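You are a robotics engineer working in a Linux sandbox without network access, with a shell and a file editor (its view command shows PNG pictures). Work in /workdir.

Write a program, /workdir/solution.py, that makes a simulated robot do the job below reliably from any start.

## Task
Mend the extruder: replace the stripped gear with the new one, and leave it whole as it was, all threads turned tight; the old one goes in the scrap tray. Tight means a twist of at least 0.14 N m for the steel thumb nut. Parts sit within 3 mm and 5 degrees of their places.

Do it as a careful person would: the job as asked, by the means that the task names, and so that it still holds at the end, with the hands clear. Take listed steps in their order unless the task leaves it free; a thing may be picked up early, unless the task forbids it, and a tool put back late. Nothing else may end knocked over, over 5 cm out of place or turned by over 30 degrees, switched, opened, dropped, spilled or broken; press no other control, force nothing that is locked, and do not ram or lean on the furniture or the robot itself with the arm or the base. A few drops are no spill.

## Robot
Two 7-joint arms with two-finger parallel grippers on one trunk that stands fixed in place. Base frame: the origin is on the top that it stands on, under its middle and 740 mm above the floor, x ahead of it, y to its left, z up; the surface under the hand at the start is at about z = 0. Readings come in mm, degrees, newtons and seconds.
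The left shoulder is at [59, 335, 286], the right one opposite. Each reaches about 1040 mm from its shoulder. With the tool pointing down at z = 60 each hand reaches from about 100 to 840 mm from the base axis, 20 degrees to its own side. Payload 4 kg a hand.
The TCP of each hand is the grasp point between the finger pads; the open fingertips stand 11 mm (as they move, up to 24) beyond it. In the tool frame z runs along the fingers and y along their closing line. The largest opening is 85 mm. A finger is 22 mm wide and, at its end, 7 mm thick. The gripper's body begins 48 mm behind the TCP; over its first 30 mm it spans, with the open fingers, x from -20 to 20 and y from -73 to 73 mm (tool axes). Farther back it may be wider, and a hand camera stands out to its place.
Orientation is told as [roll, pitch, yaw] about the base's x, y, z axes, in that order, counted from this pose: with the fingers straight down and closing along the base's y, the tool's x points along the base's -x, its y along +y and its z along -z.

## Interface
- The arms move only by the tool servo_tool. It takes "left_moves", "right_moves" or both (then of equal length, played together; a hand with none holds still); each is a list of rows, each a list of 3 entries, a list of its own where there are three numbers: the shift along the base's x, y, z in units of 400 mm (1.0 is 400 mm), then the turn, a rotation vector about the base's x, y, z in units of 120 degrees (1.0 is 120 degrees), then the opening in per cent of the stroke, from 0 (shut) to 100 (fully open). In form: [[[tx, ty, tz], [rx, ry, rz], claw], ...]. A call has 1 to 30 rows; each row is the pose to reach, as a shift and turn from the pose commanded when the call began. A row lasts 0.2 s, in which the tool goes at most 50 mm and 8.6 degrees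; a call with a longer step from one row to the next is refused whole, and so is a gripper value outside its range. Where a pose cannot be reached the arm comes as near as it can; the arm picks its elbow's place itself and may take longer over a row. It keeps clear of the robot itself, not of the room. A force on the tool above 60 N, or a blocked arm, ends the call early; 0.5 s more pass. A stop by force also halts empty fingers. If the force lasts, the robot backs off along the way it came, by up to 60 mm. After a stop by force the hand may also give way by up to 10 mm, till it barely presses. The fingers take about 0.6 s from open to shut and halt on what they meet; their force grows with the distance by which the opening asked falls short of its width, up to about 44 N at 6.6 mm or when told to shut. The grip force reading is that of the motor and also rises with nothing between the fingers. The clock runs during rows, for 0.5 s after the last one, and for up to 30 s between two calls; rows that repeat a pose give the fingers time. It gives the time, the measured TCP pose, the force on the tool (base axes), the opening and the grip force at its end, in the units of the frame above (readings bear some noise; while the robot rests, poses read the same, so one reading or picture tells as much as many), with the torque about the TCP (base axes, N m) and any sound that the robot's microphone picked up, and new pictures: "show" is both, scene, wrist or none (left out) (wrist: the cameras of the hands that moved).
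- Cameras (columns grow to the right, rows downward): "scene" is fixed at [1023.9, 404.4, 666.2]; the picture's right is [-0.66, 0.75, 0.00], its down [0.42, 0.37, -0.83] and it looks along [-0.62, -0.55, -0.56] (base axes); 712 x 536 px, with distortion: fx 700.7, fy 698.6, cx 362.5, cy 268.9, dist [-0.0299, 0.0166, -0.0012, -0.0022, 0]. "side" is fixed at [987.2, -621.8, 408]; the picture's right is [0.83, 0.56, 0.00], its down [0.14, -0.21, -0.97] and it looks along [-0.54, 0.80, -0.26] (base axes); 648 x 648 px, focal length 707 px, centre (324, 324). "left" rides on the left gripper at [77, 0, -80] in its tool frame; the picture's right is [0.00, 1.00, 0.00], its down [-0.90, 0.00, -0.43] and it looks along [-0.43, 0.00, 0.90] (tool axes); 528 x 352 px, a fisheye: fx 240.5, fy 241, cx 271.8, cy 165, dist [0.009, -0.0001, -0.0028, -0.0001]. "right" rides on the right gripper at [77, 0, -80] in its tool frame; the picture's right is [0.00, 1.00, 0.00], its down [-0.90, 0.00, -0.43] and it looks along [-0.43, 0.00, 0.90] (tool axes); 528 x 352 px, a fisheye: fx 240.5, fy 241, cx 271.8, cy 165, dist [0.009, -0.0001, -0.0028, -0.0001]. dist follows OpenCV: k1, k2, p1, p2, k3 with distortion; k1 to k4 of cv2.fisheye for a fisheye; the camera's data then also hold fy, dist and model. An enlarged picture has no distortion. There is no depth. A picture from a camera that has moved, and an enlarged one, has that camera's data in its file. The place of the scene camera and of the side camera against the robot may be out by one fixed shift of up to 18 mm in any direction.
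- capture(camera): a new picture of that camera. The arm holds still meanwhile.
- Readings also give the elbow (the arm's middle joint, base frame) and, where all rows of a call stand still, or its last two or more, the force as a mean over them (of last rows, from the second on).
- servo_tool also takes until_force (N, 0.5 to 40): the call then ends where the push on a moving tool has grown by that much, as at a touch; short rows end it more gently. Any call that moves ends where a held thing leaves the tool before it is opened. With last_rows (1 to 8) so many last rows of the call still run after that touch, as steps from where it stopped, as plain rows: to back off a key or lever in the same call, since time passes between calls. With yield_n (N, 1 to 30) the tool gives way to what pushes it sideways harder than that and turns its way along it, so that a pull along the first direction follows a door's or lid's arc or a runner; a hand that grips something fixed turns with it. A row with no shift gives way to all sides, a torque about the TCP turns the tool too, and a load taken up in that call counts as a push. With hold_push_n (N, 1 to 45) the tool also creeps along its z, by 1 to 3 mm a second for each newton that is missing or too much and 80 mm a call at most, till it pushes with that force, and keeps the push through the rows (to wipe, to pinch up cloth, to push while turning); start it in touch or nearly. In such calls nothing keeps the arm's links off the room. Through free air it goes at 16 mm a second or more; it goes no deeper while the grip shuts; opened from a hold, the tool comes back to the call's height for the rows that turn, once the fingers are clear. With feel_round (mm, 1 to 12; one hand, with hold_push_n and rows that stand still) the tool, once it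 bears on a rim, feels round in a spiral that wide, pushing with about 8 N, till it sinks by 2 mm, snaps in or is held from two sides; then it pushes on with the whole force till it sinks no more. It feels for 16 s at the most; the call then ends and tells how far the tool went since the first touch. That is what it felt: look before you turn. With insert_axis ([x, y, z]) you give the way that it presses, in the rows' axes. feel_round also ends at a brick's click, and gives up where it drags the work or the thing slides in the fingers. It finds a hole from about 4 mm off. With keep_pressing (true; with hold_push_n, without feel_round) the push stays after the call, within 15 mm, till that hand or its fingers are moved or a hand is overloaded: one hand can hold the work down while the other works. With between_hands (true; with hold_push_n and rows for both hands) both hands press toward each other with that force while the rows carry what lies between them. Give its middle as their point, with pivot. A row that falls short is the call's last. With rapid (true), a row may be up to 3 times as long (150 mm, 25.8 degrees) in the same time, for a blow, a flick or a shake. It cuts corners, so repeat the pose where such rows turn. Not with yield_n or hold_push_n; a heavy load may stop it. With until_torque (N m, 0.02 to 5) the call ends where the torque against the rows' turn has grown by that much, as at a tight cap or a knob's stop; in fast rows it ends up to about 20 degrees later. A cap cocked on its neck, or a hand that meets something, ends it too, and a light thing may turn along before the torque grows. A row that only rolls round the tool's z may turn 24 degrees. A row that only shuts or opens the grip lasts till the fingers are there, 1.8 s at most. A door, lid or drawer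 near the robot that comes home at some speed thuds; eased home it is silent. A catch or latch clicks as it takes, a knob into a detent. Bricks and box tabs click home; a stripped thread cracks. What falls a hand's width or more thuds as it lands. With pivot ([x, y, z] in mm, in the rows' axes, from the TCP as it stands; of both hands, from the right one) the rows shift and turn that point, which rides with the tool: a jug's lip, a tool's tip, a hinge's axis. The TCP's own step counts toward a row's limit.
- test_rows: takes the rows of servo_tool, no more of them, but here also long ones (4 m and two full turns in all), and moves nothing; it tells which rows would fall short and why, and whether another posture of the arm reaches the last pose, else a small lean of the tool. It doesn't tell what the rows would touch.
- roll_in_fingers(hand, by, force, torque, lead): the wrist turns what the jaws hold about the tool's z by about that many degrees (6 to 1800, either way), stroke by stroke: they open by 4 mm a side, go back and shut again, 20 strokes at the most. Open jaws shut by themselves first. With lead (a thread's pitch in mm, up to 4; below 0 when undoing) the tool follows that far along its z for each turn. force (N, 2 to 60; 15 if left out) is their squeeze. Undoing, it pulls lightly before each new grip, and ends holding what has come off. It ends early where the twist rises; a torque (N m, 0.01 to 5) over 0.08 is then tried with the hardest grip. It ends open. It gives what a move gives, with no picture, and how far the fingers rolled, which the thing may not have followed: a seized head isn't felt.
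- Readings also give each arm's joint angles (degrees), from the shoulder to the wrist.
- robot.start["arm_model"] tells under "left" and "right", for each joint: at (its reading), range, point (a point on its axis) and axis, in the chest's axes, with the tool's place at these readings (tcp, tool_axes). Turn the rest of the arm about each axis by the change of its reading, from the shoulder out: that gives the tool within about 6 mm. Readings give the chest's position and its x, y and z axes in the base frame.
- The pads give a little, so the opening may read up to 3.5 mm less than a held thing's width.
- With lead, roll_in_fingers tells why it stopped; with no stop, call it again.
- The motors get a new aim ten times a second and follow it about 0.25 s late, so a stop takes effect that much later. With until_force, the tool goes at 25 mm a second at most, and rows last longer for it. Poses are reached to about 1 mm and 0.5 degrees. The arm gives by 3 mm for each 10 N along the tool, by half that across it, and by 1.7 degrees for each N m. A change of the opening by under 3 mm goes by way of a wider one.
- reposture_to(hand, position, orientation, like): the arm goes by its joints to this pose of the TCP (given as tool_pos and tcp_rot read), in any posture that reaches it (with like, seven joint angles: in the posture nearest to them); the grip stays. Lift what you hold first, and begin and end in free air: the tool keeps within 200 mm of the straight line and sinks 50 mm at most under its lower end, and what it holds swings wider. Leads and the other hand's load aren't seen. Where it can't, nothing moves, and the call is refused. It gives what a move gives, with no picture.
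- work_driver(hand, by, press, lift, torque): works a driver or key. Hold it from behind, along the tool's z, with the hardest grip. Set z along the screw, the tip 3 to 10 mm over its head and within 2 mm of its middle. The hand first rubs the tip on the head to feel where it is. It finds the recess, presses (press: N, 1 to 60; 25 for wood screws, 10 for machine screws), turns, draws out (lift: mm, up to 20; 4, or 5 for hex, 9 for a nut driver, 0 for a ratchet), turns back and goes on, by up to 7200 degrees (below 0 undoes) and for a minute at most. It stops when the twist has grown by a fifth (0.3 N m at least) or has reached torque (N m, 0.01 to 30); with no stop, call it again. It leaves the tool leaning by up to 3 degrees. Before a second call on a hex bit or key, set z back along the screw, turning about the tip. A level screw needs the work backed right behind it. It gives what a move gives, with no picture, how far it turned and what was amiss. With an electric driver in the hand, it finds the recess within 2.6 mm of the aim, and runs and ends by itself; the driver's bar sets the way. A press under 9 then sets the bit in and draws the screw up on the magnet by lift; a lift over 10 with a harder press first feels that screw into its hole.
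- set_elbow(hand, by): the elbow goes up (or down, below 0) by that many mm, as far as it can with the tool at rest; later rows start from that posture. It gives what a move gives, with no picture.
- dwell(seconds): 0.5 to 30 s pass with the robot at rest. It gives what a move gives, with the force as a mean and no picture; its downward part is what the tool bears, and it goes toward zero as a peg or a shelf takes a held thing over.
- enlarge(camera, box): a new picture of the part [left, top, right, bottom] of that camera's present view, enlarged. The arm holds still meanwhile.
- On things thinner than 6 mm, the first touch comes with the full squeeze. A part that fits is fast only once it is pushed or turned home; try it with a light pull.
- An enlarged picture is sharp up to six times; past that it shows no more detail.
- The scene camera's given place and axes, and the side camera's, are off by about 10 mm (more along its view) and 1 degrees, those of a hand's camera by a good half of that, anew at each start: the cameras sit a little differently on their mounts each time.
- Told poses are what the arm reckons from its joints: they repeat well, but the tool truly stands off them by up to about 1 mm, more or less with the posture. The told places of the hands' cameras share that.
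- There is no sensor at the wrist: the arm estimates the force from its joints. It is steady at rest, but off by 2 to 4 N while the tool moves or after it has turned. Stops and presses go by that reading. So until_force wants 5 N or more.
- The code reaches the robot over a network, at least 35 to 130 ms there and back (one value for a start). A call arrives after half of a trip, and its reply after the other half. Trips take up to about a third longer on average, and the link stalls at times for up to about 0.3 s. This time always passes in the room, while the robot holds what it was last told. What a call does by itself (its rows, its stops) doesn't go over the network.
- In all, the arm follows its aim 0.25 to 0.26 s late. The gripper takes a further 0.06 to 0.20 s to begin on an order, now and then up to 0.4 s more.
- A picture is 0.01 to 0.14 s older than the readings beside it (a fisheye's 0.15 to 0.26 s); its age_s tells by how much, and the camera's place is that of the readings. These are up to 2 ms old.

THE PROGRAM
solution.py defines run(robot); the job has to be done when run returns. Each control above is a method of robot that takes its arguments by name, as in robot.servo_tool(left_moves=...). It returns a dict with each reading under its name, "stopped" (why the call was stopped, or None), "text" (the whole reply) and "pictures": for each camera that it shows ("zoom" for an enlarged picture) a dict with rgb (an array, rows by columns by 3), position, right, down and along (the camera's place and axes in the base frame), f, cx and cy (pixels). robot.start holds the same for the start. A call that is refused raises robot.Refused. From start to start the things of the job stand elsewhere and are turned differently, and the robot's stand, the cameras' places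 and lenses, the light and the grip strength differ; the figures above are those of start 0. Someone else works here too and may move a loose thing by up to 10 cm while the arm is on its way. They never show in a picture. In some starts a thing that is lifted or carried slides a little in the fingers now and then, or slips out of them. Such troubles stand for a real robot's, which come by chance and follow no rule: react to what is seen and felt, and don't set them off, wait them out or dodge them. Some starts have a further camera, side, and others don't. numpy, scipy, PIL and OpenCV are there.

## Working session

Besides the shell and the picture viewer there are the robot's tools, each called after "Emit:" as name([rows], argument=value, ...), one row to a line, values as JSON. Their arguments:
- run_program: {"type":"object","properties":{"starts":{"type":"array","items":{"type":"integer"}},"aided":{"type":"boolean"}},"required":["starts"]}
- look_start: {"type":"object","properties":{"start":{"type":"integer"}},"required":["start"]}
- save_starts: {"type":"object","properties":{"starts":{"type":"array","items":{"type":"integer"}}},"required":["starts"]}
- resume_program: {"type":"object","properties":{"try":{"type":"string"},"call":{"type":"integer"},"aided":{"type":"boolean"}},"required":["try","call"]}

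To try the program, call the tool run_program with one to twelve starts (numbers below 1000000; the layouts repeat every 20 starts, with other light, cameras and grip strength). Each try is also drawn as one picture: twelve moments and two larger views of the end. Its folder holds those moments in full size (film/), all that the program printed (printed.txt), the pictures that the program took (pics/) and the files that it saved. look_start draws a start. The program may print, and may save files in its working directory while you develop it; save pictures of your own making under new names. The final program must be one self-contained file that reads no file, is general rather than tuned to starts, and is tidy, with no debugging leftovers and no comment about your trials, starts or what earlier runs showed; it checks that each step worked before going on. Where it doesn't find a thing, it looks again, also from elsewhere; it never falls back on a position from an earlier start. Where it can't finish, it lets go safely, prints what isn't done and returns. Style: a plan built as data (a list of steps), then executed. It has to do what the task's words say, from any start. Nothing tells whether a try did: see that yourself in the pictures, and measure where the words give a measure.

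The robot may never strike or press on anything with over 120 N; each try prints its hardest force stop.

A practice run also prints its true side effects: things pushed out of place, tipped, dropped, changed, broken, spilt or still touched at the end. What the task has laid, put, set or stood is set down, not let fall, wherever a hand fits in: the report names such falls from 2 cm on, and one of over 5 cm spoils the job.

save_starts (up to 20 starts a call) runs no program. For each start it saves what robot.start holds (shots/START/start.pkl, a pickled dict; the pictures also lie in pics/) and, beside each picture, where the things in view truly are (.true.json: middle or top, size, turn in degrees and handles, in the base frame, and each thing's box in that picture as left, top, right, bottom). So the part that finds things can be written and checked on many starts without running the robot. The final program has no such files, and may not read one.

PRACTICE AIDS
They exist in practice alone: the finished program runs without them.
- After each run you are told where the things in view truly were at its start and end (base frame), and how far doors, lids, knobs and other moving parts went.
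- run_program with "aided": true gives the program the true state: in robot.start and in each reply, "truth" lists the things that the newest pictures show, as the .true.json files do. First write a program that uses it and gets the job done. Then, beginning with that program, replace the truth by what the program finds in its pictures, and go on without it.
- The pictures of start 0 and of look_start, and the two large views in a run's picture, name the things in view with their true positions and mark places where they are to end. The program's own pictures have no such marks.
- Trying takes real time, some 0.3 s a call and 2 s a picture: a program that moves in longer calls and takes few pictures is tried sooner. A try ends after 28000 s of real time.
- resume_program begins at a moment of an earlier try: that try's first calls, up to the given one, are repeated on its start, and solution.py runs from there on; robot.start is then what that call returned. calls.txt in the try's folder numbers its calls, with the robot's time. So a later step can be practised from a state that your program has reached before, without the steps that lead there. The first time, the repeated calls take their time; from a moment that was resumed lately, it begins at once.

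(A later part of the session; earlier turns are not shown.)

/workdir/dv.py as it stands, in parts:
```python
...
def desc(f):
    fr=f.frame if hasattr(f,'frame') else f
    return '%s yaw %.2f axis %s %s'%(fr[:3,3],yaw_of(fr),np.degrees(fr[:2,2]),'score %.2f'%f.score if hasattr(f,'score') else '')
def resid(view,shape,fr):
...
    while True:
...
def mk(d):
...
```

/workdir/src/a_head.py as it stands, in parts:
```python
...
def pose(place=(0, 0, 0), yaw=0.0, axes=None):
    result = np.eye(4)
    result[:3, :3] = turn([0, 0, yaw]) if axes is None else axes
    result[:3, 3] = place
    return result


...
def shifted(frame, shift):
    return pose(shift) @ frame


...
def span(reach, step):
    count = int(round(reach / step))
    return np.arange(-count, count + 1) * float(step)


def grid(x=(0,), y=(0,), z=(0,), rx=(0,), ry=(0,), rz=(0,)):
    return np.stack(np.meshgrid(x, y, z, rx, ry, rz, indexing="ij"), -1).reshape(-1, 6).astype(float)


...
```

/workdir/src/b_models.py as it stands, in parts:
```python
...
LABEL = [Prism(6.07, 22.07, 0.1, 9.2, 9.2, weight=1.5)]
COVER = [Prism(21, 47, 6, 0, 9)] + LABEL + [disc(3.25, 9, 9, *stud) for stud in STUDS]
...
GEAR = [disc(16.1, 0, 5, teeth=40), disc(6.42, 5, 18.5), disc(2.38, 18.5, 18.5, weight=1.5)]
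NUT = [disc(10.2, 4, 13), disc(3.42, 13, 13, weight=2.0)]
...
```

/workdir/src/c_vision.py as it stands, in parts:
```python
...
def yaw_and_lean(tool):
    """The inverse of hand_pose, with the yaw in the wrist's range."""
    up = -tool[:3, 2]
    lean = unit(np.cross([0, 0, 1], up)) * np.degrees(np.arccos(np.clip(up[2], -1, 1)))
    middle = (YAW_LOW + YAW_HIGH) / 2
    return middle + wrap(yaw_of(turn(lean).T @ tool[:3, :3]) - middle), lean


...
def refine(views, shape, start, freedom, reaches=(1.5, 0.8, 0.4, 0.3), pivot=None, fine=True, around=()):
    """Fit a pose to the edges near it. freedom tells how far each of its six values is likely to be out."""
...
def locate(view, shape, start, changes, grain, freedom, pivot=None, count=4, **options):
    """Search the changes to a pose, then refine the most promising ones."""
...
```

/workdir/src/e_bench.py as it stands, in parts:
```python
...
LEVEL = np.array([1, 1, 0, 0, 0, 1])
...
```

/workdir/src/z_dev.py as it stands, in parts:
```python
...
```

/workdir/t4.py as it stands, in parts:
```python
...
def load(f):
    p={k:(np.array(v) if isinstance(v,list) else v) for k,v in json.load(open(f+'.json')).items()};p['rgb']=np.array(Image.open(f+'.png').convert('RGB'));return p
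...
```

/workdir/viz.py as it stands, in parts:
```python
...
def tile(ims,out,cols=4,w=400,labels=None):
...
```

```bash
CALIBRATION_STATIONS = ((-90, 40, 125), (0, 45, 80), (0, 0, 45), (-90, 0, 45), (-180, 0, 45), (-180, 45, 80),
                        (-260, 10, 60), (-90, 45, 60))


class Job(Bench):
    """The steps of the repair. Each one checks its own outcome, and raises Trouble if that is not right."""

    def find_extruder(self):
        """Choose the hand, stow the other one, and calibrate the camera on the cover's label."""
        cover = self.parts["cover"]
        picture = self.robot.capture(camera="scene")["pictures"]["scene"]
        likely = best_poses(View(picture, told_tool(picture)), COVER[:2], pose([560, 0, COVER_Z]),
                            grid(span(220, 4), span(400, 4), rz=span(85, 10)), 4, 4, everywhere=True)
        hand, idle, side = ("left", "right", -1) if likely[0].frame[1, 3] > 140 else ("right", "left", 1)
        Arm(self.robot, idle).move(hand_pose([330, 430 * side, 380], 0))
        self.arm = Arm(self.robot, hand)
        self.cruise_z = HIGH_Z
        stations = [(fit.frame[:3, 3], yaw) for fit, yaw in zip(likely, (-90, 0, -180, -45))]
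        guess, _ = next(self.search(cover, stations), (None, None))
        if guess is None:
            raise Trouble("the extruder is not to be seen")
        guess = pose([*guess[:2, 3], COVER_Z], wrap(yaw_of(guess), 180))
        self.cruise_z = CRUISE_Z - 6
        views, labels, offsets = [], [], []
        for yaw, back, height in CALIBRATION_STATIONS:
            self.stand_over(cover.top(guess), yaw, back, height)
            view = self.arm.look(apply(guess, hull(LABEL)), 22)
            changes = grid(span(26, 2), span(26, 2), span(12, 6), rz=span(3, 3))
            fit = locate(view, COVER[:2], guess, changes, 2.0, [9, 9, 9, 1, 1, 3])
            if fit.score > 1.3 * SEEN:
                views.append(view)
                labels.append(fit.frame)
                offsets.append(self.arm.tool[:3, 3] - view.tool[:3, 3])
                if len(views) > 1:
                    self.arm.mount, guess, _ = calibrate(views, labels, self.arm.mount)
        if len(views) < 5:
            raise Trouble("the cover's label cannot be made out")
        self.arm.picture_offset = np.mean(offsets, axis=0)
        for view in views:
            view.tool = shifted(view.tool, self.arm.picture_offset)
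        self.arm.mount, cover.frame, error = calibrate(views, labels, self.arm.mount)
        if error > 0.6:
            raise Trouble("the views of the cover's label do not agree")
        self.cruise_z = CRUISE_Z
        self.motor.frame = at_height(cover.frame, 0)
        for name in ("old gear", "housing", "first nut", "second nut"):
            self.parts[name].frame = self.seat_of(self.parts[name])

    def find_extruder_top(self):
        """Measure the uppermost of cover, housing and motor, and let all that is built in follow it."""
        built = [part for part in self.parts.values() if self.seated(part) or part is self.motor]
        top = next(self.parts[name] for name in ("cover", "housing", "motor") if self.parts[name] in built)
        before = self.seat_of(top)
        self.find(top)
        if abs(top.frame[2, 3] - before[2, 3]) > 1.6:
            raise Trouble(f"the {top.name} does not sit right")
        turned = wrap(yaw_of(top.frame) - yaw_of(before), top.period)
        self.motor.frame = pose([*top.frame[:2, 3], 0], yaw_of(before) + turned)
        for part in built:
            part.frame = self.seat_of(part)

    def draw_off(self, part):
        """Lift the held part straight off its posts."""
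        top = PIN_TOP if part.shape is GEAR else STUD_TOP
        start = self.arm.aim
        foot = (start @ self.hold)[2, 3]
        if self.arm.slide(shifted(start, [0, 0, top + 6 - foot]), 4, until_force=2 * TOUCH) and self.holding():
            self.arm.slide(start, 4, until_force=2 * TOUCH)
            raise Trouble(f"the {part.name} sticks")

    def unscrew(self, nut):
        arm = self.arm
        lead = PITCH * SWING / 360
        for _ in range(int((THREAD_START_Z - nut.frame[2, 3] - 0.2) / lead)):
            arm.roll(YAW_LOW - yaw_and_lean(arm.aim)[0], claw=nut.width + 9)
            if arm.roll(SWING, lead, claw=nut.width - 8):
                break
        arm.roll(WORK_YAW - 60 - yaw_and_lean(arm.aim)[0], claw=nut.width + 9)
        for _ in range(3):
            arm.read(self.robot.roll_in_fingers(hand=arm.hand, by=-1080, force=25, lead=-PITCH))
            arm.aim = arm.tool
            if self.holding():
                return arm.grip(0)
        raise Trouble(f"the {nut.name} does not come off")

    def take(self, part):
        """Get a part into the hand, from the extruder or from wherever it lies."""
        self.find(part)
        built_in = self.seated(part, play=STUD_TOP - part.seat[2])
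        square = self.pick(part)
        if built_in:
            if part.shape is NUT:
                self.unscrew(part)
            self.draw_off(part)
        self.rise()
        return square and not built_in

    def take_off(self, part):
        if part.period and self.seated(part):
            self.find_extruder_top()
        self.take(part)
        self.slid()
        self.lay_aside()
        self.find(part)

    def scrap(self, gear):
        self.take(gear)
        self.find(self.tray)
        inward = np.clip((inverse(self.tray.frame) @ self.motor.frame)[:2, 3] / 8, [-6, -14], [6, 14])
        place = apply(self.tray.frame, [*inward, TRAY_FLOOR])
        self.put_down([self.level_pose(place, yaw) for yaw in range(-270, 1, 15)], 4.0)
        self.check_scrap(gear)

    def check_scrap(self, gear):
        self.find(self.tray)
        self.find(gear)
        if not self.in_tray(gear.frame):
            raise Trouble(f"the {gear.name} is not in the tray")

    def find_posts(self, part, hand_yaw):
        """The pose in which the held part fits on its posts, as they are seen now."""
        shape = PIN_POST if part.shape is GEAR else STUD_POST
        around = [(other.body, other.frame) for other in self.others(self.motor) if self.seated(other)]
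        places = []
        for post in part.posts:
            guess = self.motor.frame @ pose([*post, 0])
            tip = apply(guess, [0, 0, top_of(shape)])
            self.stand_over(tip, hand_yaw, part.body[0].half_y + 30)
            view = self.arm.look([tip], 15)
            fit = locate(view, shape, guess, grid(span(4, 0.25), span(4, 0.25)), 0.4, [2, 2, 0, 0, 0, 0],
                         around=around + [(part.body, view.tool @ self.hold)])
            if fit.score < 0.8 * SEEN:
                raise Trouble(f"the posts for the {part.name} are not where they were")
            places.append(fit.frame[:2, 3])
        middle = [*np.mean(places, axis=0), part.seat[2]]
        if len(places) == 1:
            return self.level_pose(middle, hand_yaw)
        seen, built = complex(*(places[1] - places[0])), complex(*np.subtract(part.posts[1], part.posts[0]))
        if abs(abs(seen) - abs(built)) > 1.2:
            raise Trouble("the studs cannot be made out")
        yaw, now = np.angle(seen / built, deg=True), yaw_of(self.level_pose(middle, hand_yaw))
        return pose(middle, now + wrap(yaw - now, part.period))

    def thread_on(self, part, foot_z):
        """Fetch a part and lower it over its posts till its foot is at a height. It stays in the fingers."""
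        self.find_extruder_top()
        if not self.take(part):
            self.slid()
            self.lay_aside()
            self.take(part)
        hand_yaw = WORK_YAW
        if part.period:
            now = yaw_of(self.arm.aim @ self.hold)
            turned = wrap(yaw_of(self.motor.frame) - now, part.period)
            hand_yaw = yaw_and_lean(pose(yaw=turned) @ self.arm.aim)[0]
        elif part.shape is GEAR:
            hand_yaw += wrap(yaw_of(self.motor.frame), 180)
        target = at_height(self.find_posts(part, hand_yaw), foot_z)
        over = at_height(target, (PIN_TOP if part.shape is GEAR else STUD_TOP) + 7)
        self.travel(over @ inverse(self.hold))
        for _ in range(3):
            self.arm.move(over @ inverse(self.hold), 10)
            if not self.slid():
                break
        if tilt_of(DOWN @ self.hold) > 3:
            raise Trouble(f"the {part.name} has turned in the fingers")
        self.arm.move(over @ inverse(self.hold), 10)
        if self.feel(target @ inverse(self.hold), 3, 1.5) > 1.3 and self.holding():
            self.draw_off(part)
            raise Trouble(f"the {part.name} does not go on")
        if not self.holding():
            raise Trouble(f"the {part.name} has slipped out of the fingers")

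    def check_seat(self, part):
        self.find(part)
        if not self.seated(part):
            raise Trouble(f"the {part.name} is not in its place")

    def put_on(self, part):
        self.thread_on(part, part.seat[2])
        self.let_go()
        self.check_seat(part)

    def screw_on(self, nut):
        """Run the nut down with a light grip that slips once it bears, and then tighten it by torque."""
        arm = self.arm
        if self.seated(nut):
            self.find(nut)
            self.pick(nut)
        else:
            self.thread_on(nut, THREAD_START_Z)
            lead = PITCH * SWING / 360
            for stroke in range(1, int((THREAD_START_Z - NUT_Z) / lead) + 2):
                arm.roll(YAW_HIGH - yaw_and_lean(arm.aim)[0], claw=nut.width + 9) if stroke > 1 else None
                foot = max(THREAD_START_Z - stroke * lead, NUT_Z) - 0.5
                arm.roll(YAW_LOW - yaw_and_lean(arm.aim)[0], foot - (arm.aim @ self.hold)[2, 3], claw=nut.width - 4.5)
            arm.roll(YAW_HIGH - yaw_and_lean(arm.aim)[0], claw=nut.width + 9)
            arm.roll(-150, claw=nut.width - 4.5)
        tight = 0
        for _ in range(6):
            reply = arm.read(self.robot.roll_in_fingers(hand=arm.hand, by=720, torque=TIGHT_TORQUE, lead=PITCH))
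            arm.aim = arm.tool
            tight = tight + 1 if "torque asked for" in reply["text"] else 0
            if tight == 2:
                break
        self.let_go()
        self.check_seat(nut)
        if tight < 2:
            raise Trouble(f"the {nut.name} does not get tight")

    def stand_clear(self):
        self.arm.claw = STROKE
        self.stand_over(self.motor.top(), WORK_YAW, 100, 150)


@dataclass(frozen=True)
class Step:
    aim: str
    action: str
    part: str = None


PLAN = [
    Step("find the extruder", "find_extruder"),
    Step("find the scrap tray", "find", "tray"),
    Step("find the new gear", "find", "new gear"),
    Step("undo the first thumb nut", "take_off", "first nut"),
    Step("undo the second thumb nut", "take_off", "second nut"),
    Step("take off the cover", "take_off", "cover"),
    Step("take off the gear housing", "take_off", "housing"),
    Step("put the stripped gear in the scrap tray", "scrap", "old gear"),
    Step("fit the new gear", "put_on", "new gear"),
    Step("put the gear housing back", "put_on", "housing"),
    Step("put the cover back", "put_on", "cover"),
    Step("screw the second thumb nut tight", "screw_on", "second nut"),
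    Step("screw the first thumb nut tight", "screw_on", "first nut"),
    Step("bring the hand clear", "stand_clear"),
]
ATTEMPTS = 5


def carry_out(job, step):
    """Do a step, over again if need be. Tells whether it is done."""
    parts = [job.parts[step.part]] if step.part else []
    for attempt in range(ATTEMPTS):
        try:
            if attempt:
                job.free_hand()
            getattr(job, step.action)(*parts)
            return True
        except (Trouble, job.robot.Refused) as trouble:
            print(f"{step.aim}: {trouble}")
    return False


def run(robot):
    job = Job(robot)
    for number, step in enumerate(PLAN):
        if not carry_out(job, step):
            carry_out(job, Step("let go", "free_hand"))
            print("Not done: " + "; ".join(rest.aim for rest in PLAN[number:]))
            return
    print("The extruder is mended.")
E
cat > src/z_dev.py <<'E'


# ======== DEV
import pickle, time, sys
np.set_printoptions(precision=2, suppress=True, linewidth=200)
LOG = open('log.txt', 'w')
def log(*a): print(*a, file=LOG, flush=True)
def desc(f):
    if f is None: return 'None'
    fr = f.frame if hasattr(f, 'frame') else f
    return '%s y%.1f ax%s %s' % (fr[:3, 3], yaw_of(fr), np.round(np.degrees(fr[:2, 2]), 1), 's%.2f' % f.score if hasattr(f, 'score') else '')
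class Spy:
    def __init__(s, r): s.r = r; s.start = r.start; s.Refused = r.Refused; s.n = 0; s.pic = 0; s.truth = []; s.t = 0
    def __getattr__(s, name):
        def call(**kw):
            r = getattr(s.r, name)(**kw); s.n += 1
            if r.get('truth'): s.truth = r['truth']
            if name in ('enlarge', 'capture'): s.pic += 1; return r
            h = 'left' if 'left_moves' in kw or kw.get('hand') == 'left' else 'right'; s.t = r['t']
            rows = kw.get(h + '_moves'); o = {k: v for k, v in kw.items() if 'moves' not in k and k != 'hand'}
            log('    .', s.n, name[:5], 't%.0f' % r['t'], np.array(r[h + '_tool_pos']), np.array(r[h + '_tcp_rot']), 'F', np.array(r[h + '_force']), 'Tz', r[h + '_torque'][2], 'op', r[h + '_opening'], r[h + '_grip_force'], 'j7', r[h + '_joint angles'][6],
                ('d', np.round(np.array(rows[-1][0]) * 400, 1).tolist(), round(rows[-1][1][2] * 120)) if rows else '', o or '', (r['stopped'] or '')[:110], [l for l in r['text'].split('\n') if not l.startswith(('left', 'right', 'chest', 't:', 'stopped'))] or '')
            return r
        return call
def tr(spy, part):
    key = {'old gear': 'stripped', 'first nut': 'nut', 'second nut': 'nut', 'housing': 'gear housing'}.get(part.name, part.name)
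    return [(t['centre'], t.get('yaw'), t.get('tilt'), t.get('foot_top_z')) for t in spy.truth if key in t['name'] and 'centre' in t]
VIEWS = []
def wrap_method(cls, name, after):
    f = getattr(cls, name)
    def g(self, *a, **k):
        t0 = time.process_time(); r = f(self, *a, **k); after(self, r, time.process_time() - t0, *a, **k); return r
    setattr(cls, name, g)
def _look(self, v, dt, *a):
    v.n = self.robot.n; VIEWS.append(dict(n=v.n, jpg=cv2.imencode('.png', v.rgb.astype(np.uint8))[1], f=v.focal, cx=v.centre[0] + .5, cy=v.centre[1] + .5, tool=v.tool, mount=self.mount, op=self.opening, truth=self.robot.truth, frames={k: p.frame for k, p in JOB.parts.items()}, held=JOB.held and JOB.held.name, hold=JOB.hold))
    pickle.dump(VIEWS[-1], open('views.pkl', 'ab')); VIEWS.clear()
wrap_method(Arm, 'look', _look)
wrap_method(Bench, 'fit_near', lambda s, r, dt, v, p, g, reach, **k: log('   fit', v.n, p.name, 'r%.0f' % reach, desc(r), '%.1fs' % dt))
wrap_method(Bench, 'measure', lambda s, r, dt, p, *a: log('  MEASURE', p.name, r, 'free', desc(LAST.get('two')), '->', desc(p.frame), tr(s.robot, p)))
wrap_method(Bench, 'slid', lambda s, r, dt: log('  SLID' if r else '  steady', s.robot.n, s.held.name, desc(DOWN @ s.hold), 'free', desc(LAST['locate']), 'now', desc(s.arm.tool @ s.hold), tr(s.robot, s.held)))
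wrap_method(Bench, 'pick', lambda s, r, dt, p: log('  PICK', p.name, r, desc(DOWN @ s.hold), tr(s.robot, p)))
wrap_method(Bench, 'feel', lambda s, r, dt, *a: log('  FEEL short %.2f' % r))
wrap_method(Job, 'find_posts', lambda s, r, dt, p, y: log('  POSTS', p.name, desc(r), 'seat', desc(s.seat_of(p)), 'last', desc(LAST['locate'])))
LAST = {}
_locate, _best_fit, _calibrate = locate, best_fit, calibrate
def locate(*a, **k):
    LAST['locate'] = r = _locate(*a, **k); LAST['two'] = None; return r
def best_fit(f):
    r = _best_fit(f); LAST['two'] = Fit(r.frame, r.score); return r
def calibrate(v, *a):
    r = _calibrate(v, *a); o = inverse(TOLD_MOUNT) @ r[0]; log('  CAL', len(v), o[:3, 3], turn_vector(o), desc(r[1]), 'rms %.2f' % r[2], desc(LAST['locate'])); return r
_print = print
def print(*a, **k):
    _print(*a, **k)
    if 'file' not in k: log('!!', *a)
def run(robot):
    global JOB
    spy = Spy(robot); first = 0
    if RESUME:
        st = pickle.load(open(RESUME, 'rb')); spy.start = st['start']; first = st['step']
    JOB = job = Job(spy)
    if RESUME:
        for k, f in st['frames'].items(): job.parts[k].frame = f
        job.arm.__dict__.update(st['arm']); job.cruise_z = CRUISE_Z
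    for number, step in list(enumerate(PLAN))[first:UNTIL]:
        log('STEP', number, step.aim, 'call', spy.n, 't', spy.t, 'cpu %.0f' % time.process_time())
        pickle.dump(dict(step=number, start=spy.start, frames={k: p.frame for k, p in job.parts.items()}, arm={k: v for k, v in job.arm.__dict__.items() if k != 'robot'}), open('state%d.pkl' % number, 'wb'))
        if not carry_out(job, step):
            carry_out(job, Step("let go", "free_hand"))
            print("Not done from: " + step.aim); return
    print('done', spy.n, spy.t)
E
cat > build.py <<'E'
import sys
# usage: build.py final | dev [until] [resume state]
src=''.join(open(f'/workdir/src/{f}.py').read() for f in ('a_head','b_models','c_vision','d_arm','e_bench','f_job'))
if sys.argv[1]!='final':
    until=int(sys.argv[2]) if len(sys.argv)>2 else 99
    src+='\nUNTIL=%d\nRESUME=%r\n'%(until,sys.argv[3] if len(sys.argv)>3 and sys.argv[3]!='-' else None)+open('/workdir/src/z_dev.py').read()
    if len(sys.argv)>4: src+=open(sys.argv[4]).read()
compile(src,'s','exec');open('/workdir/solution.py','w').write(src);print(len(src.split('\n')),'lines')
E
sed -i "s/for f in ('a_head','b_models','c_vision')/for f in ('a_head','b_models','c_vision','d_arm','e_bench','f_job')/" dv.py
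cat >> dv.py <<'E'
def views(run):
    f=open(glob.glob(f'/workdir/runs/{run}*/views.pkl')[0],'rb');out={}
    while True:
        try: d=pickle.load(f)
        except EOFError: return out
        out[d['n']]=d
def mk(d):
    return View(dict(rgb=cv2.imdecode(d['jpg'],1),f=d['f'],cx=d['cx'],cy=d['cy']),d['tool'],d['mount'],finger_shape(d['op']))
def bench(d):
    b=Job.__new__(Job);b.parts=list_parts();b.motor,b.tray=b.parts['motor'],b.parts['tray']
    for k,f in d['frames'].items(): b.parts[k].frame=f
    b.held=d['held'] and b.parts[d['held']];b.hold=d['hold'];b.cruise_z=CRUISE_Z
    return b
E
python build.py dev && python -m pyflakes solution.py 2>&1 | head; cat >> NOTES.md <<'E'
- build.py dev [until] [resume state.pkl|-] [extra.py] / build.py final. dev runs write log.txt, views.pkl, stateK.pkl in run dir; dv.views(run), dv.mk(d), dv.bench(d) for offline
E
```

```text
1255 lines
python3.13: No module named pyflakes
```

```bash
cd /workdir && python build.py dev 99
```

```text
1255 lines
```

Emit:
run_program(starts=[0], aided=true)

```text
start 0: the program ran to its end; ended at 269 s after 253 calls; force stops 0; side effects: none; picture: runs/011_start0/film.png
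truly, at the start (base frame, mm): new gear middle [606.0, 15.0, 18.0], turned -72.0 degrees; gear housing middle [540.0, -1.0, 66.0], turned 90.0 degrees; housing cover middle [540.0, 0.0, 81.0], turned 90.0 degrees; steel thumb nut middle [554.0, -39.0, 92.0], turned 90.0 degrees; steel thumb nut middle [526.0, 39.0, 92.0], turned 90.0 degrees; scrap tray top [432.0, 20.0, 13.0], turned 66.0 degrees; extruder leaflet middle [246.0, 30.0, 133.0], turned 86.0 degrees; scrap tray middle [432.0, 20.0, 20.0], turned 66.0 degrees; extruder motor middle [540.0, 0.0, 53.0], turned 90.0 degrees; extruder project board middle [540.0, 0.0, 25.0], turned 90.0 degrees; blue t-shirt middle [323.0, 473.0, 34.0], its own corners (two of the hem, then the upper outer ends) [[324.0, 542.0, 2.0], [323.0, 486.0, 1.0], [230.0, 445.0, 1.0], [405.0, 532.0, 5.0]], the middle of its top edge [318.0, 382.0, 2.0], 21% lying open; yellow patch plug middle [438.0, -378.0, 14.0], turned 90.0 degrees; yellow patch lead middle [305.0, -378.0, 12.0]
truly, at the end (base frame, mm): new gear middle [606.0, 14.0, 18.0], turned -72.0 degrees; gear housing middle [540.0, -2.0, 66.0], turned 90.0 degrees; housing cover middle [540.0, -1.0, 81.0], turned 90.0 degrees; steel thumb nut middle [554.0, -40.0, 92.0], turned 90.0 degrees; steel thumb nut middle [526.0, 38.0, 92.0], turned 90.0 degrees; scrap tray top [432.0, 19.0, 13.0], turned 66.0 degrees; scrap tray middle [432.0, 19.0, 20.0], turned 66.0 degrees; extruder motor middle [540.0, -1.0, 53.0], turned 90.0 degrees; extruder project board middle [540.0, -1.0, 25.0], turned 90.0 degrees; blue t-shirt middle [323.0, 473.0, 34.0], its own corners (two of the hem, then the upper outer ends) [[324.0, 542.0, 2.0], [323.0, 486.0, 1.0], [230.0, 445.0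, 1.0], [405.0, 532.0, 5.0]], the middle of its top edge [318.0, 382.0, 2.0], 21% lying open; extruder leaflet middle [61.0, 56.0, 133.0], turned 69.0 degrees
undo the first thumb nut: a move was cut short (stopped in row 4 (right hand): the held thing left the tool; the commanded pose is now the measured one)
undo the first thumb nut: the fingers did not get the first nut
undo the first thumb nut: a move was cut short (stopped in row 10 (right hand): the arm was blocked (hand on something outside); the commanded pose is now the measured one)
undo the first thumb nut: there is no room for the hand
undo the first thumb nut: there is no room for the hand
Not done from: undo the first thumb nut
```

```bash
cd /workdir; grep -v '^    \.' runs/011_start0/log.txt | grep -v ' r[1-5] ' | cut -c1-250 | head -60
```

```text
STEP 0 find the extruder call 1 t 1.1 cpu 0
   fit 9 cover r8 [534.07   0.27  89.34] y-0.3 ax[-0.2  0.2] s0.67 0.4s
  CAL 2 [ 6.07 -3.87 11.5 ] [0.06 0.09 0.03] [540.11  -0.61  77.  ] y-0.3 ax[ 0. -0.]  rms 0.02 [538.84  -6.92  89.07] y-0.3 ax[-0.2  0. ] s0.88
  CAL 3 [ 6.08 -2.11 11.15] [0.56 0.1  0.29] [540.37  -0.45  77.  ] y-0.6 ax[ 0. -0.]  rms 0.06 [539.9   -0.36  76.64] y-0.3 ax[-0.1 -0.1] s0.88
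  CAL 4 [ 7.12 -3.19 11.03] [ 0.26 -0.32  0.31] [540.02  -0.48  77.  ] y-0.7 ax[ 0. -0.]  rms 0.10 [540.03  -0.75  77.36] y-0.5 ax[-0.2 -0.2] s0.90
  CAL 5 [ 7.25 -3.11 11.15] [ 0.3  -0.38  0.35] [540.    -0.45  77.  ] y-0.7 ax[ 0. -0.]  rms 0.09 [540.24  -0.44  77.46] y-0.7 ax[ 0.1 -0.1] s0.86
  CAL 6 [ 5.66 -3.59 10.82] [ 0.14  0.22 -0.15] [539.96  -0.57  77.  ] y-0.1 ax[ 0. -0.]  rms 0.15 [539.91  -1.21  77.11] y-0.8 ax[-0.2 -0.3] s0.90
  CAL 7 [ 5.73 -3.61 10.83] [ 0.13  0.15 -0.05] [539.89  -0.64  77.  ] y-0.2 ax[ 0. -0.]  rms 0.19 [539.65  -1.16  77.46] y-0.1 ax[ 0. -0.] s0.83
  CAL 8 [ 5.61 -3.19 11.04] [ 0.29  0.19 -0.08] [539.89  -0.56  77.  ] y-0.2 ax[ 0. -0.]  rms 0.20 [539.96  -0.04  77.22] y-0.2 ax[-0.1  0.2] s0.88
  CAL 8 [ 5.61 -3.09 10.82] [ 0.29  0.19 -0.08] [539.97   0.03  77.  ] y-0.2 ax[ 0. -0.]  rms 0.20 [539.96  -0.04  77.22] y-0.2 ax[-0.1  0.2] s0.88
STEP 1 find the scrap tray call 30 t 38.1 cpu 6
   fit 34 tray r8 [546.92   4.47   7.58] y179.8 ax[ 0.1 -0.1] s0.36 0.3s
   fit 36 tray r10 [536.98   7.58   7.05] y175.1 ax[-0.5 -2.9] s0.32 0.3s
  MEASURE tray False free [536.39   7.59   5.14] y175.2 ax[-0.4 -4.1] s0.17 -> None [([432.0, 20.0, 20.0], 66.0, 0, [9.0, 31.0])]
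   fit 41 tray r8 [638.76 154.4   11.91] y-0.0 ax[0.  0.6] s0.37 0.4s
   fit 43 tray r10 [636.28 168.22  12.07] y-0.4 ax[-0.7  1.8] s0.46 0.5s
  MEASURE tray False free [636.74 168.43   9.79] y-0.6 ax[-1.   2.9] s0.28 -> None [([432.0, 20.0, 20.0], 66.0, 0, [9.0, 31.0])]
   fit 48 tray r8 [ 539.44 -248.42    4.35] y-91.1 ax[ 1.  -3.5] s0.39 0.5s
   fit 50 tray r10 [ 531.47 -272.31    6.22] y-90.5 ax[ 2.1 23. ] s0.32 0.5s
  MEASURE tray False free [ 530.97 -272.33    3.35] y-90.4 ax[ 2.7 21.8] s0.32 -> None [([432.0, 20.0, 20.0], 66.0, 0, [9.0, 31.0])]
   fit 56 tray r8 [431.68  20.8    7.78] y156.3 ax[1.2 3.8] s0.78 0.4s
   fit 58 tray r10 [432.42  20.52   8.03] y156.3 ax[-0.3 -0.7] s0.76 0.4s
  MEASURE tray True free [432.61  20.34   7.97] y156.4 ax[-0.8  0.3] s0.78 -> [432.59  20.8    9.  ] y156.5 ax[0. 0.]  [([432.0, 20.0, 20.0], 66.0, 0, [9.0, 31.0])]
STEP 2 find the new gear call 60 t 72.2 cpu 14
   fit 64 new gear r8 [607.08  14.63  11.18] y-179.0 ax[-0.1  0.1] s0.94 0.4s
   fit 66 new gear r10 [607.04  14.6   11.45] y-179.0 ax[-0.2  0.2] s0.96 0.4s
  MEASURE new gear True free [606.98  14.62  11.14] y-179.0 ax[-0.1  0.2] s0.53 -> [606.98  14.62  11.14] y-179.0 ax[-0.1  0.2]  [([606.0, 15.0, 18.0], -72.0, 0, [9.0, 28.0])]
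STEP 3 undo the first thumb nut call 68 t 82.0 cpu 16
   fit 71 first nut r10 [550.19 -43.66  87.87] y3.7 ax[16.8 23.4] s0.71 0.4s
  MEASURE first nut True free [550.39 -42.6   89.61] y2.8 ax[16.4 19.1] s0.60 -> [550.39 -42.6   89.61] y2.8 ax[16.4 19.1]  [([554.0, -39.0, 92.0], 90.0, 0, [86.0, 99.0]), ([526.0, 39.0, 92.0], 90.0, 0, [86.0, 99.0])]
  FEEL short 0.30
  PICK first nut False [  2.69   0.05 -30.59] y125.0 ax[-22.9   0.1]  [([554.0, -39.0, 93.0], 90.0, 0, [86.0, 99.0]), ([526.0, 39.0, 92.0], 90.0, 0, [86.0, 99.0])]
!! undo the first thumb nut: a move was cut short (stopped in row 4 (right hand): the held thing left the tool; the commanded pose is now the measured one)
   fit 84 first nut r10 [540.99 -51.71   9.  ] y2.8 ax[0. 0.] s0.00 0.0s
  MEASURE first nut False free [540.99 -51.71   9.  ] y2.8 ax[0. 0.] s0.00 -> [550.99 -41.71   9.  ] y2.8 ax[0. 0.]  [([554.0, -40.0, 92.0], 90.0, 0, [86.0, 99.0]), ([526.0, 38.0, 92.0], 90.0, 0, [86.0, 99.0])]
   fit 87 first nut r8 [604.76   5.29   8.03] y-90.0 ax[0.3 0.1] s0.23 0.2s
   fit 88 first nut r8 [501.62  38.42  11.31] y-91.1 ax[ -6.9 -19.5] s0.27 0.2s
   fit 91 first nut r8 [269.14  61.2   11.84] y-88.1 ax[23.9 -7.1] s0.68 0.2s
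   fit 93 first nut r10 [276.98  53.57  21.04] y-87.3 ax[ -1.  -11.8] s0.31 0.3s
  MEASURE first nut False free [276.98  53.57  21.04] y-87.3 ax[ -1.  -11.8] s0.31 -> [550.99 -41.71   9.  ] y2.8 ax[0. 0.]  [([554.0, -40.0, 92.0], 90.0, 0, [86.0, 99.0]), ([526.0, 38.0, 92.0], 90.0, 0, [86.0, 99.0])]
   fit 96 first nut r8 [603.9   19.06   2.66] y-84.9 ax[ 23.3 -19.3] s0.42 0.3s
   fit 98 first nut r10 [595.65   9.98 -11.15] y-105.4 ax[41.2  1. ] s0.59 0.4s
  MEASURE first nut False free [596.07  12.77  16.34] y-106.5 ax[44.3  0. ] s0.38 -> [550.99 -41.71   9.  ] y2.8 ax[0. 0.]  [([554.0, -40.0, 92.0], 90.0, 0, [86.0, 99.0]), ([526.0, 38.0, 92.0], 90.0, 0, [86.0, 99.0])]
   fit 104 first nut r8 [607.54   2.01  11.49] y148.5 ax[-18.9  18.4] s0.22 0.2s
   fit 105 first nut r8 [473.01  -6.94  10.72] y151.4 ax[-28.3  10.6] s0.60 0.3s
   fit 107 first nut r10 [478.   -11.58  17.39] y152.2 ax[-47.3  26.8] s0.36 0.3s
  MEASURE first nut True free [480.22 -11.88  39.38] y156.4 ax[-49.2  22.5] s0.62 -> [480.22 -11.88  39.38] y156.4 ax[-49.2  22.5]  [([554.0, -40.0, 92.0], 90.0, 0, [86.0, 99.0]), ([526.0, 38.0, 92.0], 90.0, 0, [86.0, 99.0])]
  FEEL short -0.21
!! undo the first thumb nut: the fingers did not get the first nut
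   fit 120 first nut r10 [473.2    4.17  18.23] y150.9 ax[ 17.5 -26.9] s0.19 0.4s
  MEASURE first nut False free [473.2    4.17  18.23] y150.9 ax[ 17.5 -26.9] s0.19 -> [475.85 -12.55   9.  ] y155.8 ax[0. 0.]  [([554.0, -40.0, 92.0], 90.0, 0, [86.0, 99.0]), ([526.0, 38.0, 92.0], 90.0, 0, [86.0, 99.0])]
   fit 123 first nut r8 [584.92 -74.16  10.39] y-93.0 ax[11.8 26.8] s0.47 0.2s
   fit 125 first nut r10 [568.16 -65.25  10.63] y-96.7 ax[16.4 36. ] s0.16 0.4s
  MEASURE first nut False free [568.16 -65.25  10.63] y-96.7 ax[16.4 36. ] s0.16 -> [475.85 -12.55   9.  ] y155.8 ax[0. 0.]  [([554.0, -40.0, 92.0], 90.0, 0, [86.0, 99.0]), ([526.0, 38.0, 92.0], 90.0, 0, [86.0, 99.0])]
   fit 128 first nut r8 [ 195.13 -134.73    8.69] y-89.5 ax[-3.8 12.3] s0.81 0.3s
   fit 130 first nut r10 [ 203.64 -133.74   10.96] y-90.2 ax[-34.4   8.1] s0.33 0.3s
  MEASURE first nut False free [ 204.64 -131.59   28.21] y-90.8 ax[-34.8   6.2] s0.16 -> [475.85 -12.55   9.  ] y155.8 ax[0. 0.]  [([554.0, -40.0, 92.0], 90.0, 0, [86.0, 99.0]), ([526.0, 38.0, 92.0], 90.0, 0, [86.0, 99.0])]
   fit 135 first nut r8 [583.39 -71.05  12.45] y-93.7 ax[19.4 20.1] s0.54 0.2s
   fit 137 first nut r10 [591.98 -70.67   5.56] y-91.8 ax[-7.   5.6] s0.17 0.3s
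  MEASURE first nut False free [591.98 -70.67   5.56] y-91.8 ax[-7.   5.6] s0.17 -> [475.85 -12.55   9.  ] y155.8 ax[0. 0.]  [([554.0, -40.0, 92.0], 90.0, 0, [86.0, 99.0]), ([526.0, 38.0, 92.0], 90.0, 0, [86.0, 99.0])]
```

View /workdir/runs/011_start0/film.png

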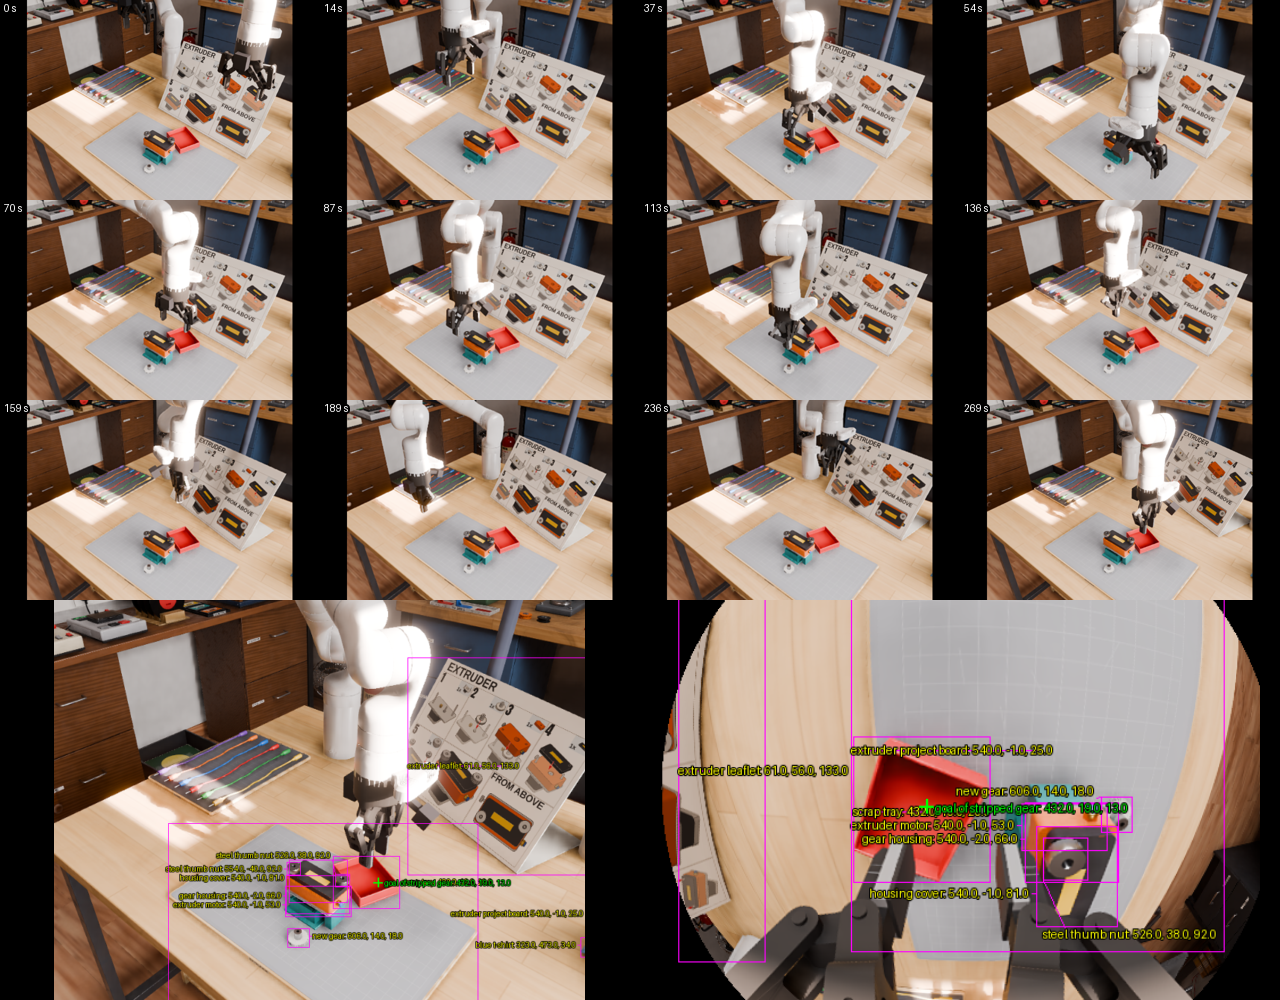

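```bash
cd /workdir && cat > sv.py <<'E'
from dv import *
import sys
W=views(sys.argv[1]);ns=[int(a) for a in sys.argv[2:]] or list(W)
ns=[n for n in ns if n in W]
viz.tile([cv2.imdecode(W[n]['jpg'],1) for n in ns],'pics/a.png',5 if len(ns)<21 else 8,320 if len(ns)<21 else 200,[str(n) for n in ns])
E
python -c "
from dv import *
W=views('011');print([(n,round(d['f'])) for n,d in W.items()][:40])"; python sv.py 011 8 11 17 28 33 40 47 55 58 60 63 66 68 71 73
```

```text
[(8, 540), (9, 1133), (11, 1144), (14, 866), (16, 727), (19, 813), (22, 725), (24, 793), (27, 850), (30, 704), (33, 469), (34, 1088), (36, 589), (38, 732), (40, 232), (41, 758), (43, 611), (45, 739), (47, 366), (48, 788), (50, 630), (52, 760), (55, 469), (56, 694), (58, 508), (60, 628), (63, 469), (64, 1320), (66, 1248), (68, 1399), (71, 1164), (73, 1358), (76, 1362), (78, 1320), (81, 1320), (84, 1251), (86, 469), (87, 1004), (88, 973), (90, 231)]
```

View /workdir/pics/a.png

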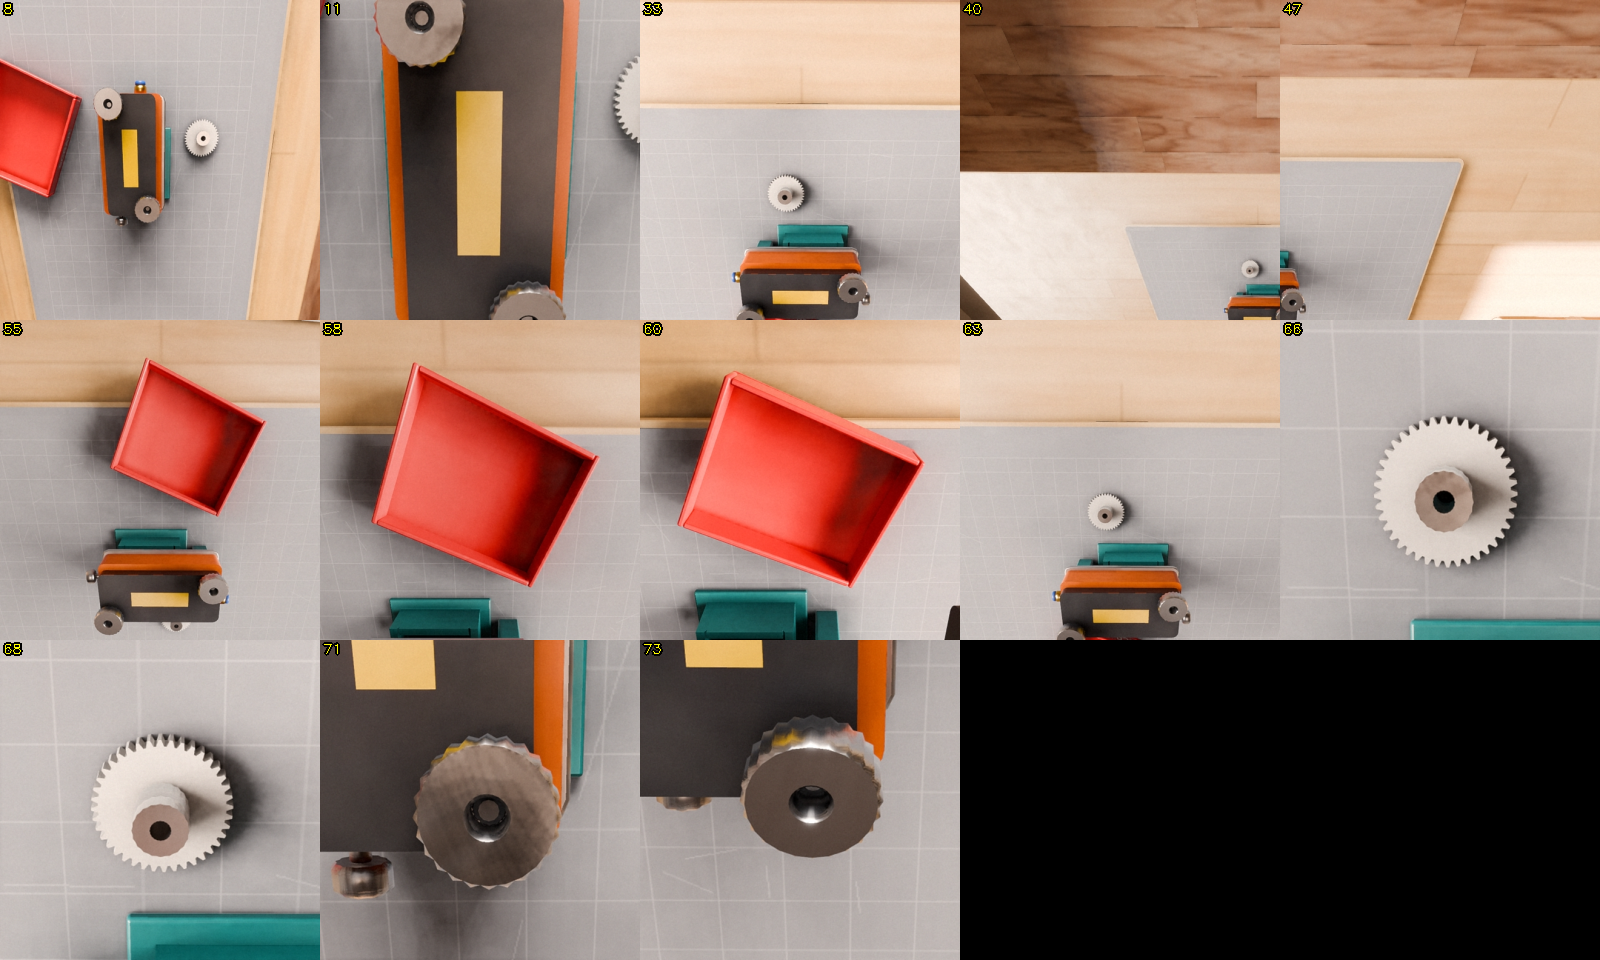

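```bash
cd /workdir && cat > t10.py <<'E'
from dv import *
W=views('011');m=W[66]['mount'];off=pickle.load(open('runs/011_start0/state2.pkl','rb'))['arm']['picture_offset'];print(off)
for n in (11,14,16,19,22,24,27,30):
    d=dict(W[n],mount=m,tool=shifted(W[n]['tool'],off));v=mk(d)
    f=refine([v],LABEL,pose([540,0,77]),3*LEVEL);g=refine([v],COVER[:2],f.frame,[3]*6)
    print(n,v.tool[:3,3],'%.1f'%yaw_and_lean(v.tool)[0],yaw_and_lean(v.tool)[1][:2],desc(f),'|',desc(g))
for n,sh,p in ((64,GEAR,[606.5,14.5,9]),(66,GEAR,[606.5,14.5,9]),(68,GEAR,[606.5,14.5,9]),(71,NUT,[554,-39,86]),(73,NUT,[554,-39,86])):
    v=mk(W[n]);f=locate(v,sh,pose(p),grid(span(3,.4),span(3,.4),rz=span(4,1)),.6,3*LEVEL);print(n,v.tool[:3,3],desc(f),resid(v,sh,f.frame))
E
python t10.py; grep '^    \.' runs/011_start0/log.txt | sed -n 4,22p | cut -c1-170
```

```text
[ 0.08  0.59 -0.24]
11 [533.7  -40.02 211.47] -90.1 [ 0.07 -0.02] [539.95   0.27  77.  ] yaw -0.16 axis [0. 0.] score 0.99 | [540.     0.33  77.38] yaw -0.14 axis [-0.27 -0.01] score 0.93
14 [579.19   0.18 166.37] -0.1 [-0.13  0.07] [540.15  -0.31  77.  ] yaw -0.19 axis [0. 0.] score 0.99 | [540.03  -0.27  77.49] yaw -0.13 axis [ 0.07 -0.12] score 0.88
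16 [540.53  -0.29 131.41] -0.1 [-0.09  0.04] [539.98   0.01  77.  ] yaw -0.23 axis [0. 0.] score 0.99 | [539.99   0.03  76.94] yaw -0.19 axis [ 0.07 -0.07] score 0.87
19 [540.58  -0.16 131.01] -90.2 [-0.11  0.05] [539.92   0.02  77.  ] yaw -0.10 axis [0. 0.] score 0.99 | [539.97   0.24  77.37] yaw -0.10 axis [-0.2   0.03] score 0.89
22 [540.51   0.03 131.03] -179.8 [-0.09 -0.02] [540.04   0.31  77.  ] yaw -0.25 axis [0. 0.] score 0.99 | [540.24   0.28  77.3 ] yaw -0.13 axis [0.09 0.12] score 0.85
24 [494.62  -0.81 166.22] -180.3 [-0.14  0.05] [539.94  -0.2   77.  ] yaw -0.18 axis [0. 0.] score 0.99 | [540.03  -0.22  77.25] yaw -0.14 axis [-0.28  0.13] score 0.88
27 [537.51   9.29 146.12] -259.9 [-0.01 -0.12] [539.82  -0.31  77.  ] yaw -0.12 axis [0. 0.] score 0.99 | [539.84  -0.47  77.29] yaw -0.12 axis [-0.02  0.1 ] score 0.82
30 [540.16 -45.32 146.57] -90.3 [-0.08 -0.11] [539.97   0.44  77.  ] yaw -0.15 axis [0. 0.] score 0.99 | [540.02   0.46  77.14] yaw -0.11 axis [-0.28  0.01] score 0.87
64 [589.88   0.44 208.65] [606.53  14.85   9.  ] yaw 0.96 axis [0. 0.] score 0.91 0:[ 0.14  0.07 -0.04] 1:[-0.01  0.01 -0.  ] 2:[-0.01 -0.01  0.01]
66 [552.26  14.83 133.99] [606.7   14.74   9.  ] yaw 1.12 axis [0. 0.] score 0.91 0:[ 0.18  0.06 -0.06] 1:[ 0.02  0.   -0.02] 2:[ 0.01  0.   -0.  ]
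68 [607.23  15.38 134.03] [606.2   15.55   9.  ] yaw 1.04 axis [0. 0.] score 0.89 0:[ 0.14  0.07 -0.03] 1:[ 0.    0.01 -0.01] 2:[ 0.01 -0.    0.01]
71 [553.11 -93.55 134.9 ] [553.89 -38.73  86.  ] yaw 1.96 axis [0. 0.] score 0.64 0:[-0.03 -0.01  0.03] 1:[ 0.04 -0.   -0.03]
73 [554.26 -38.99 134.16] [554.2  -39.44  86.  ] yaw -1.10 axis [0. 0.] score 0.80 0:[ 0.  0. -0.] 1:[ 0.08  0.01 -0.01]
    . 5 dwell t10 [ 409.2 -209.7  371.5] [ 0.  -0.1  0. ] F [-0.3 -0.1  0.4] Tz 0.05 op 85.1 0.1 j7 140.4  {'seconds': 0.5}  
    . 6 servo t11 [ 409.2 -209.6  371.7] [ -0.1   0.  -90.1] F [-1.6  1.3  0.8] Tz 0.34 op 85.1 0.0 j7 70.0 ('d', [-0.0, -0.0, 0.0], -90)   
    . 7 servo t14 [560.  -54.9 306.8] [  0.   0. -90.] F [-3.4  1.4  0.1] Tz 0.47 op 85.1 0.0 j7 58.2 ('d', [150.8, 154.7, -64.3], 0)   
    . 10 servo t16 [533.8 -40.  211.5] [  0.   0. -90.] F [-2.8  1.   0.1] Tz 0.38 op 85.1 0.1 j7 54.5 ('d', [-25.9, 15.2, -95.8], 0)   
    . 12 servo t19 [534.  -39.5 211.8] [0.  0.1 0.1] F [ 0.6 -0.1 -0.2] Tz 0.16 op 85.1 0.0 j7 113.8 ('d', [-0.0, -0.0, 0.0], 90)   
    . 13 servo t20 [579.    0.3 166.3] [-0.1  0.1  0. ] F [-1.7 -0.7  0.4] Tz 0.01 op 85.1 0.1 j7 118.5 ('d', [45.2, 40.2, -45.2], 0)   
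    . 15 servo t22 [540.4  -0.5 131.7] [-0.1  0.   0. ] F [ 0.1  0.6 -0.8] Tz 0.07 op 85.1 0.2 j7 110.3 ('d', [-38.9, -0.9, -35.1], 0)   
    . 17 servo t24 [539.9   0.  131.4] [ -0.1  -0.1 -90.3] F [-2.   1.7 -0.6] Tz 0.34 op 85.1 0.0 j7 51.7 ('d', [-0.0, 0.0, 0.0], -90)   
    . 18 servo t25 [540.8  -0.  130.8] [  0.   -0.1 -90.1] F [-2.6  2.   0.2] Tz 0.37 op 85.1 0.1 j7 51.9 ('d', [0.1, 0.1, -0.3], 0)   
    . 20 servo t27 [540.4   0.2 130.9] [   0.     0.  -179.8] F [-4.   3.4  0.7] Tz 0.6 op 85.1 0.0 j7 -3.5 ('d', [0.0, 0.0, 0.0], -90)   
    . 21 servo t28 [540.6  -0.2 130.8] [   0.1    0.  -179.7] F [-3.7  3.8  1.3] Tz 0.61 op 85.1 0.0 j7 -3.4 ('d', [-0.6, -0.3, 0.2], 0)   
    . 23 servo t30 [494.6  -0.9 166.2] [  0.1   0.  179.8] F [-3.4  2.5  0.4] Tz 0.45 op 85.1 0.1 j7 -5.2 ('d', [-45.4, -0.1, 35.2], 0)   
    . 25 servo t32 [494.6  -0.7 166. ] [-0.1 -0.1 99.9] F [-2.5  1.4  0.1] Tz 0.36 op 85.1 0.0 j7 -75.6 ('d', [0.0, 0.0, 0.0], -80)   
    . 26 servo t34 [537.4   9.5 146.4] [ -0.1   0.  100.1] F [-2.3  1.8  2. ] Tz 0.32 op 85.1 0.0 j7 -78.4 ('d', [43.5, 10.0, -20.0], 0)   
    . 28 servo t37 [538.4   9.  146.5] [  0.4   0.1 -89.9] F [-2.6  2.4  0.2] Tz 0.4 op 85.1 0.1 j7 29.4 ('d', [-0.0, -0.0, 0.0], 170)   
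    . 29 servo t38 [540.2 -45.3 146.5] [  0.1  -0.1 -90.2] F [-2.4  2.6  0.9] Tz 0.34 op 85.1 0.1 j7 32.0 ('d', [2.2, -55.0, -0.1], 0)   
    . 31 servo t40 [540.1 -44.9 146. ] [  -0.1    0.1 -179.8] F [-3.1  1.4  1.5] Tz 0.41 op 85.1 0.1 j7 -20.8 ('d', [-0.0, 0.0, 0.0], -90)   
    . 32 servo t42 [590.1  -0.4 208.6] [  -0.1    0.1 -179.9] F [-2.6  1.7  0.7] Tz 0.62 op 85.1 0.0 j7 -24.8 ('d', [49.9, 45.5, 62.6], 0)   
    . 35 servo t45 [491.5   4.4 134.5] [  -0.1    0.1 -179.9] F [-3.2  2.6 -0.7] Tz 0.55 op 85.1 0.2 j7 -28.1 ('d', [-98.1, 4.7, -74.6], 0)   
```

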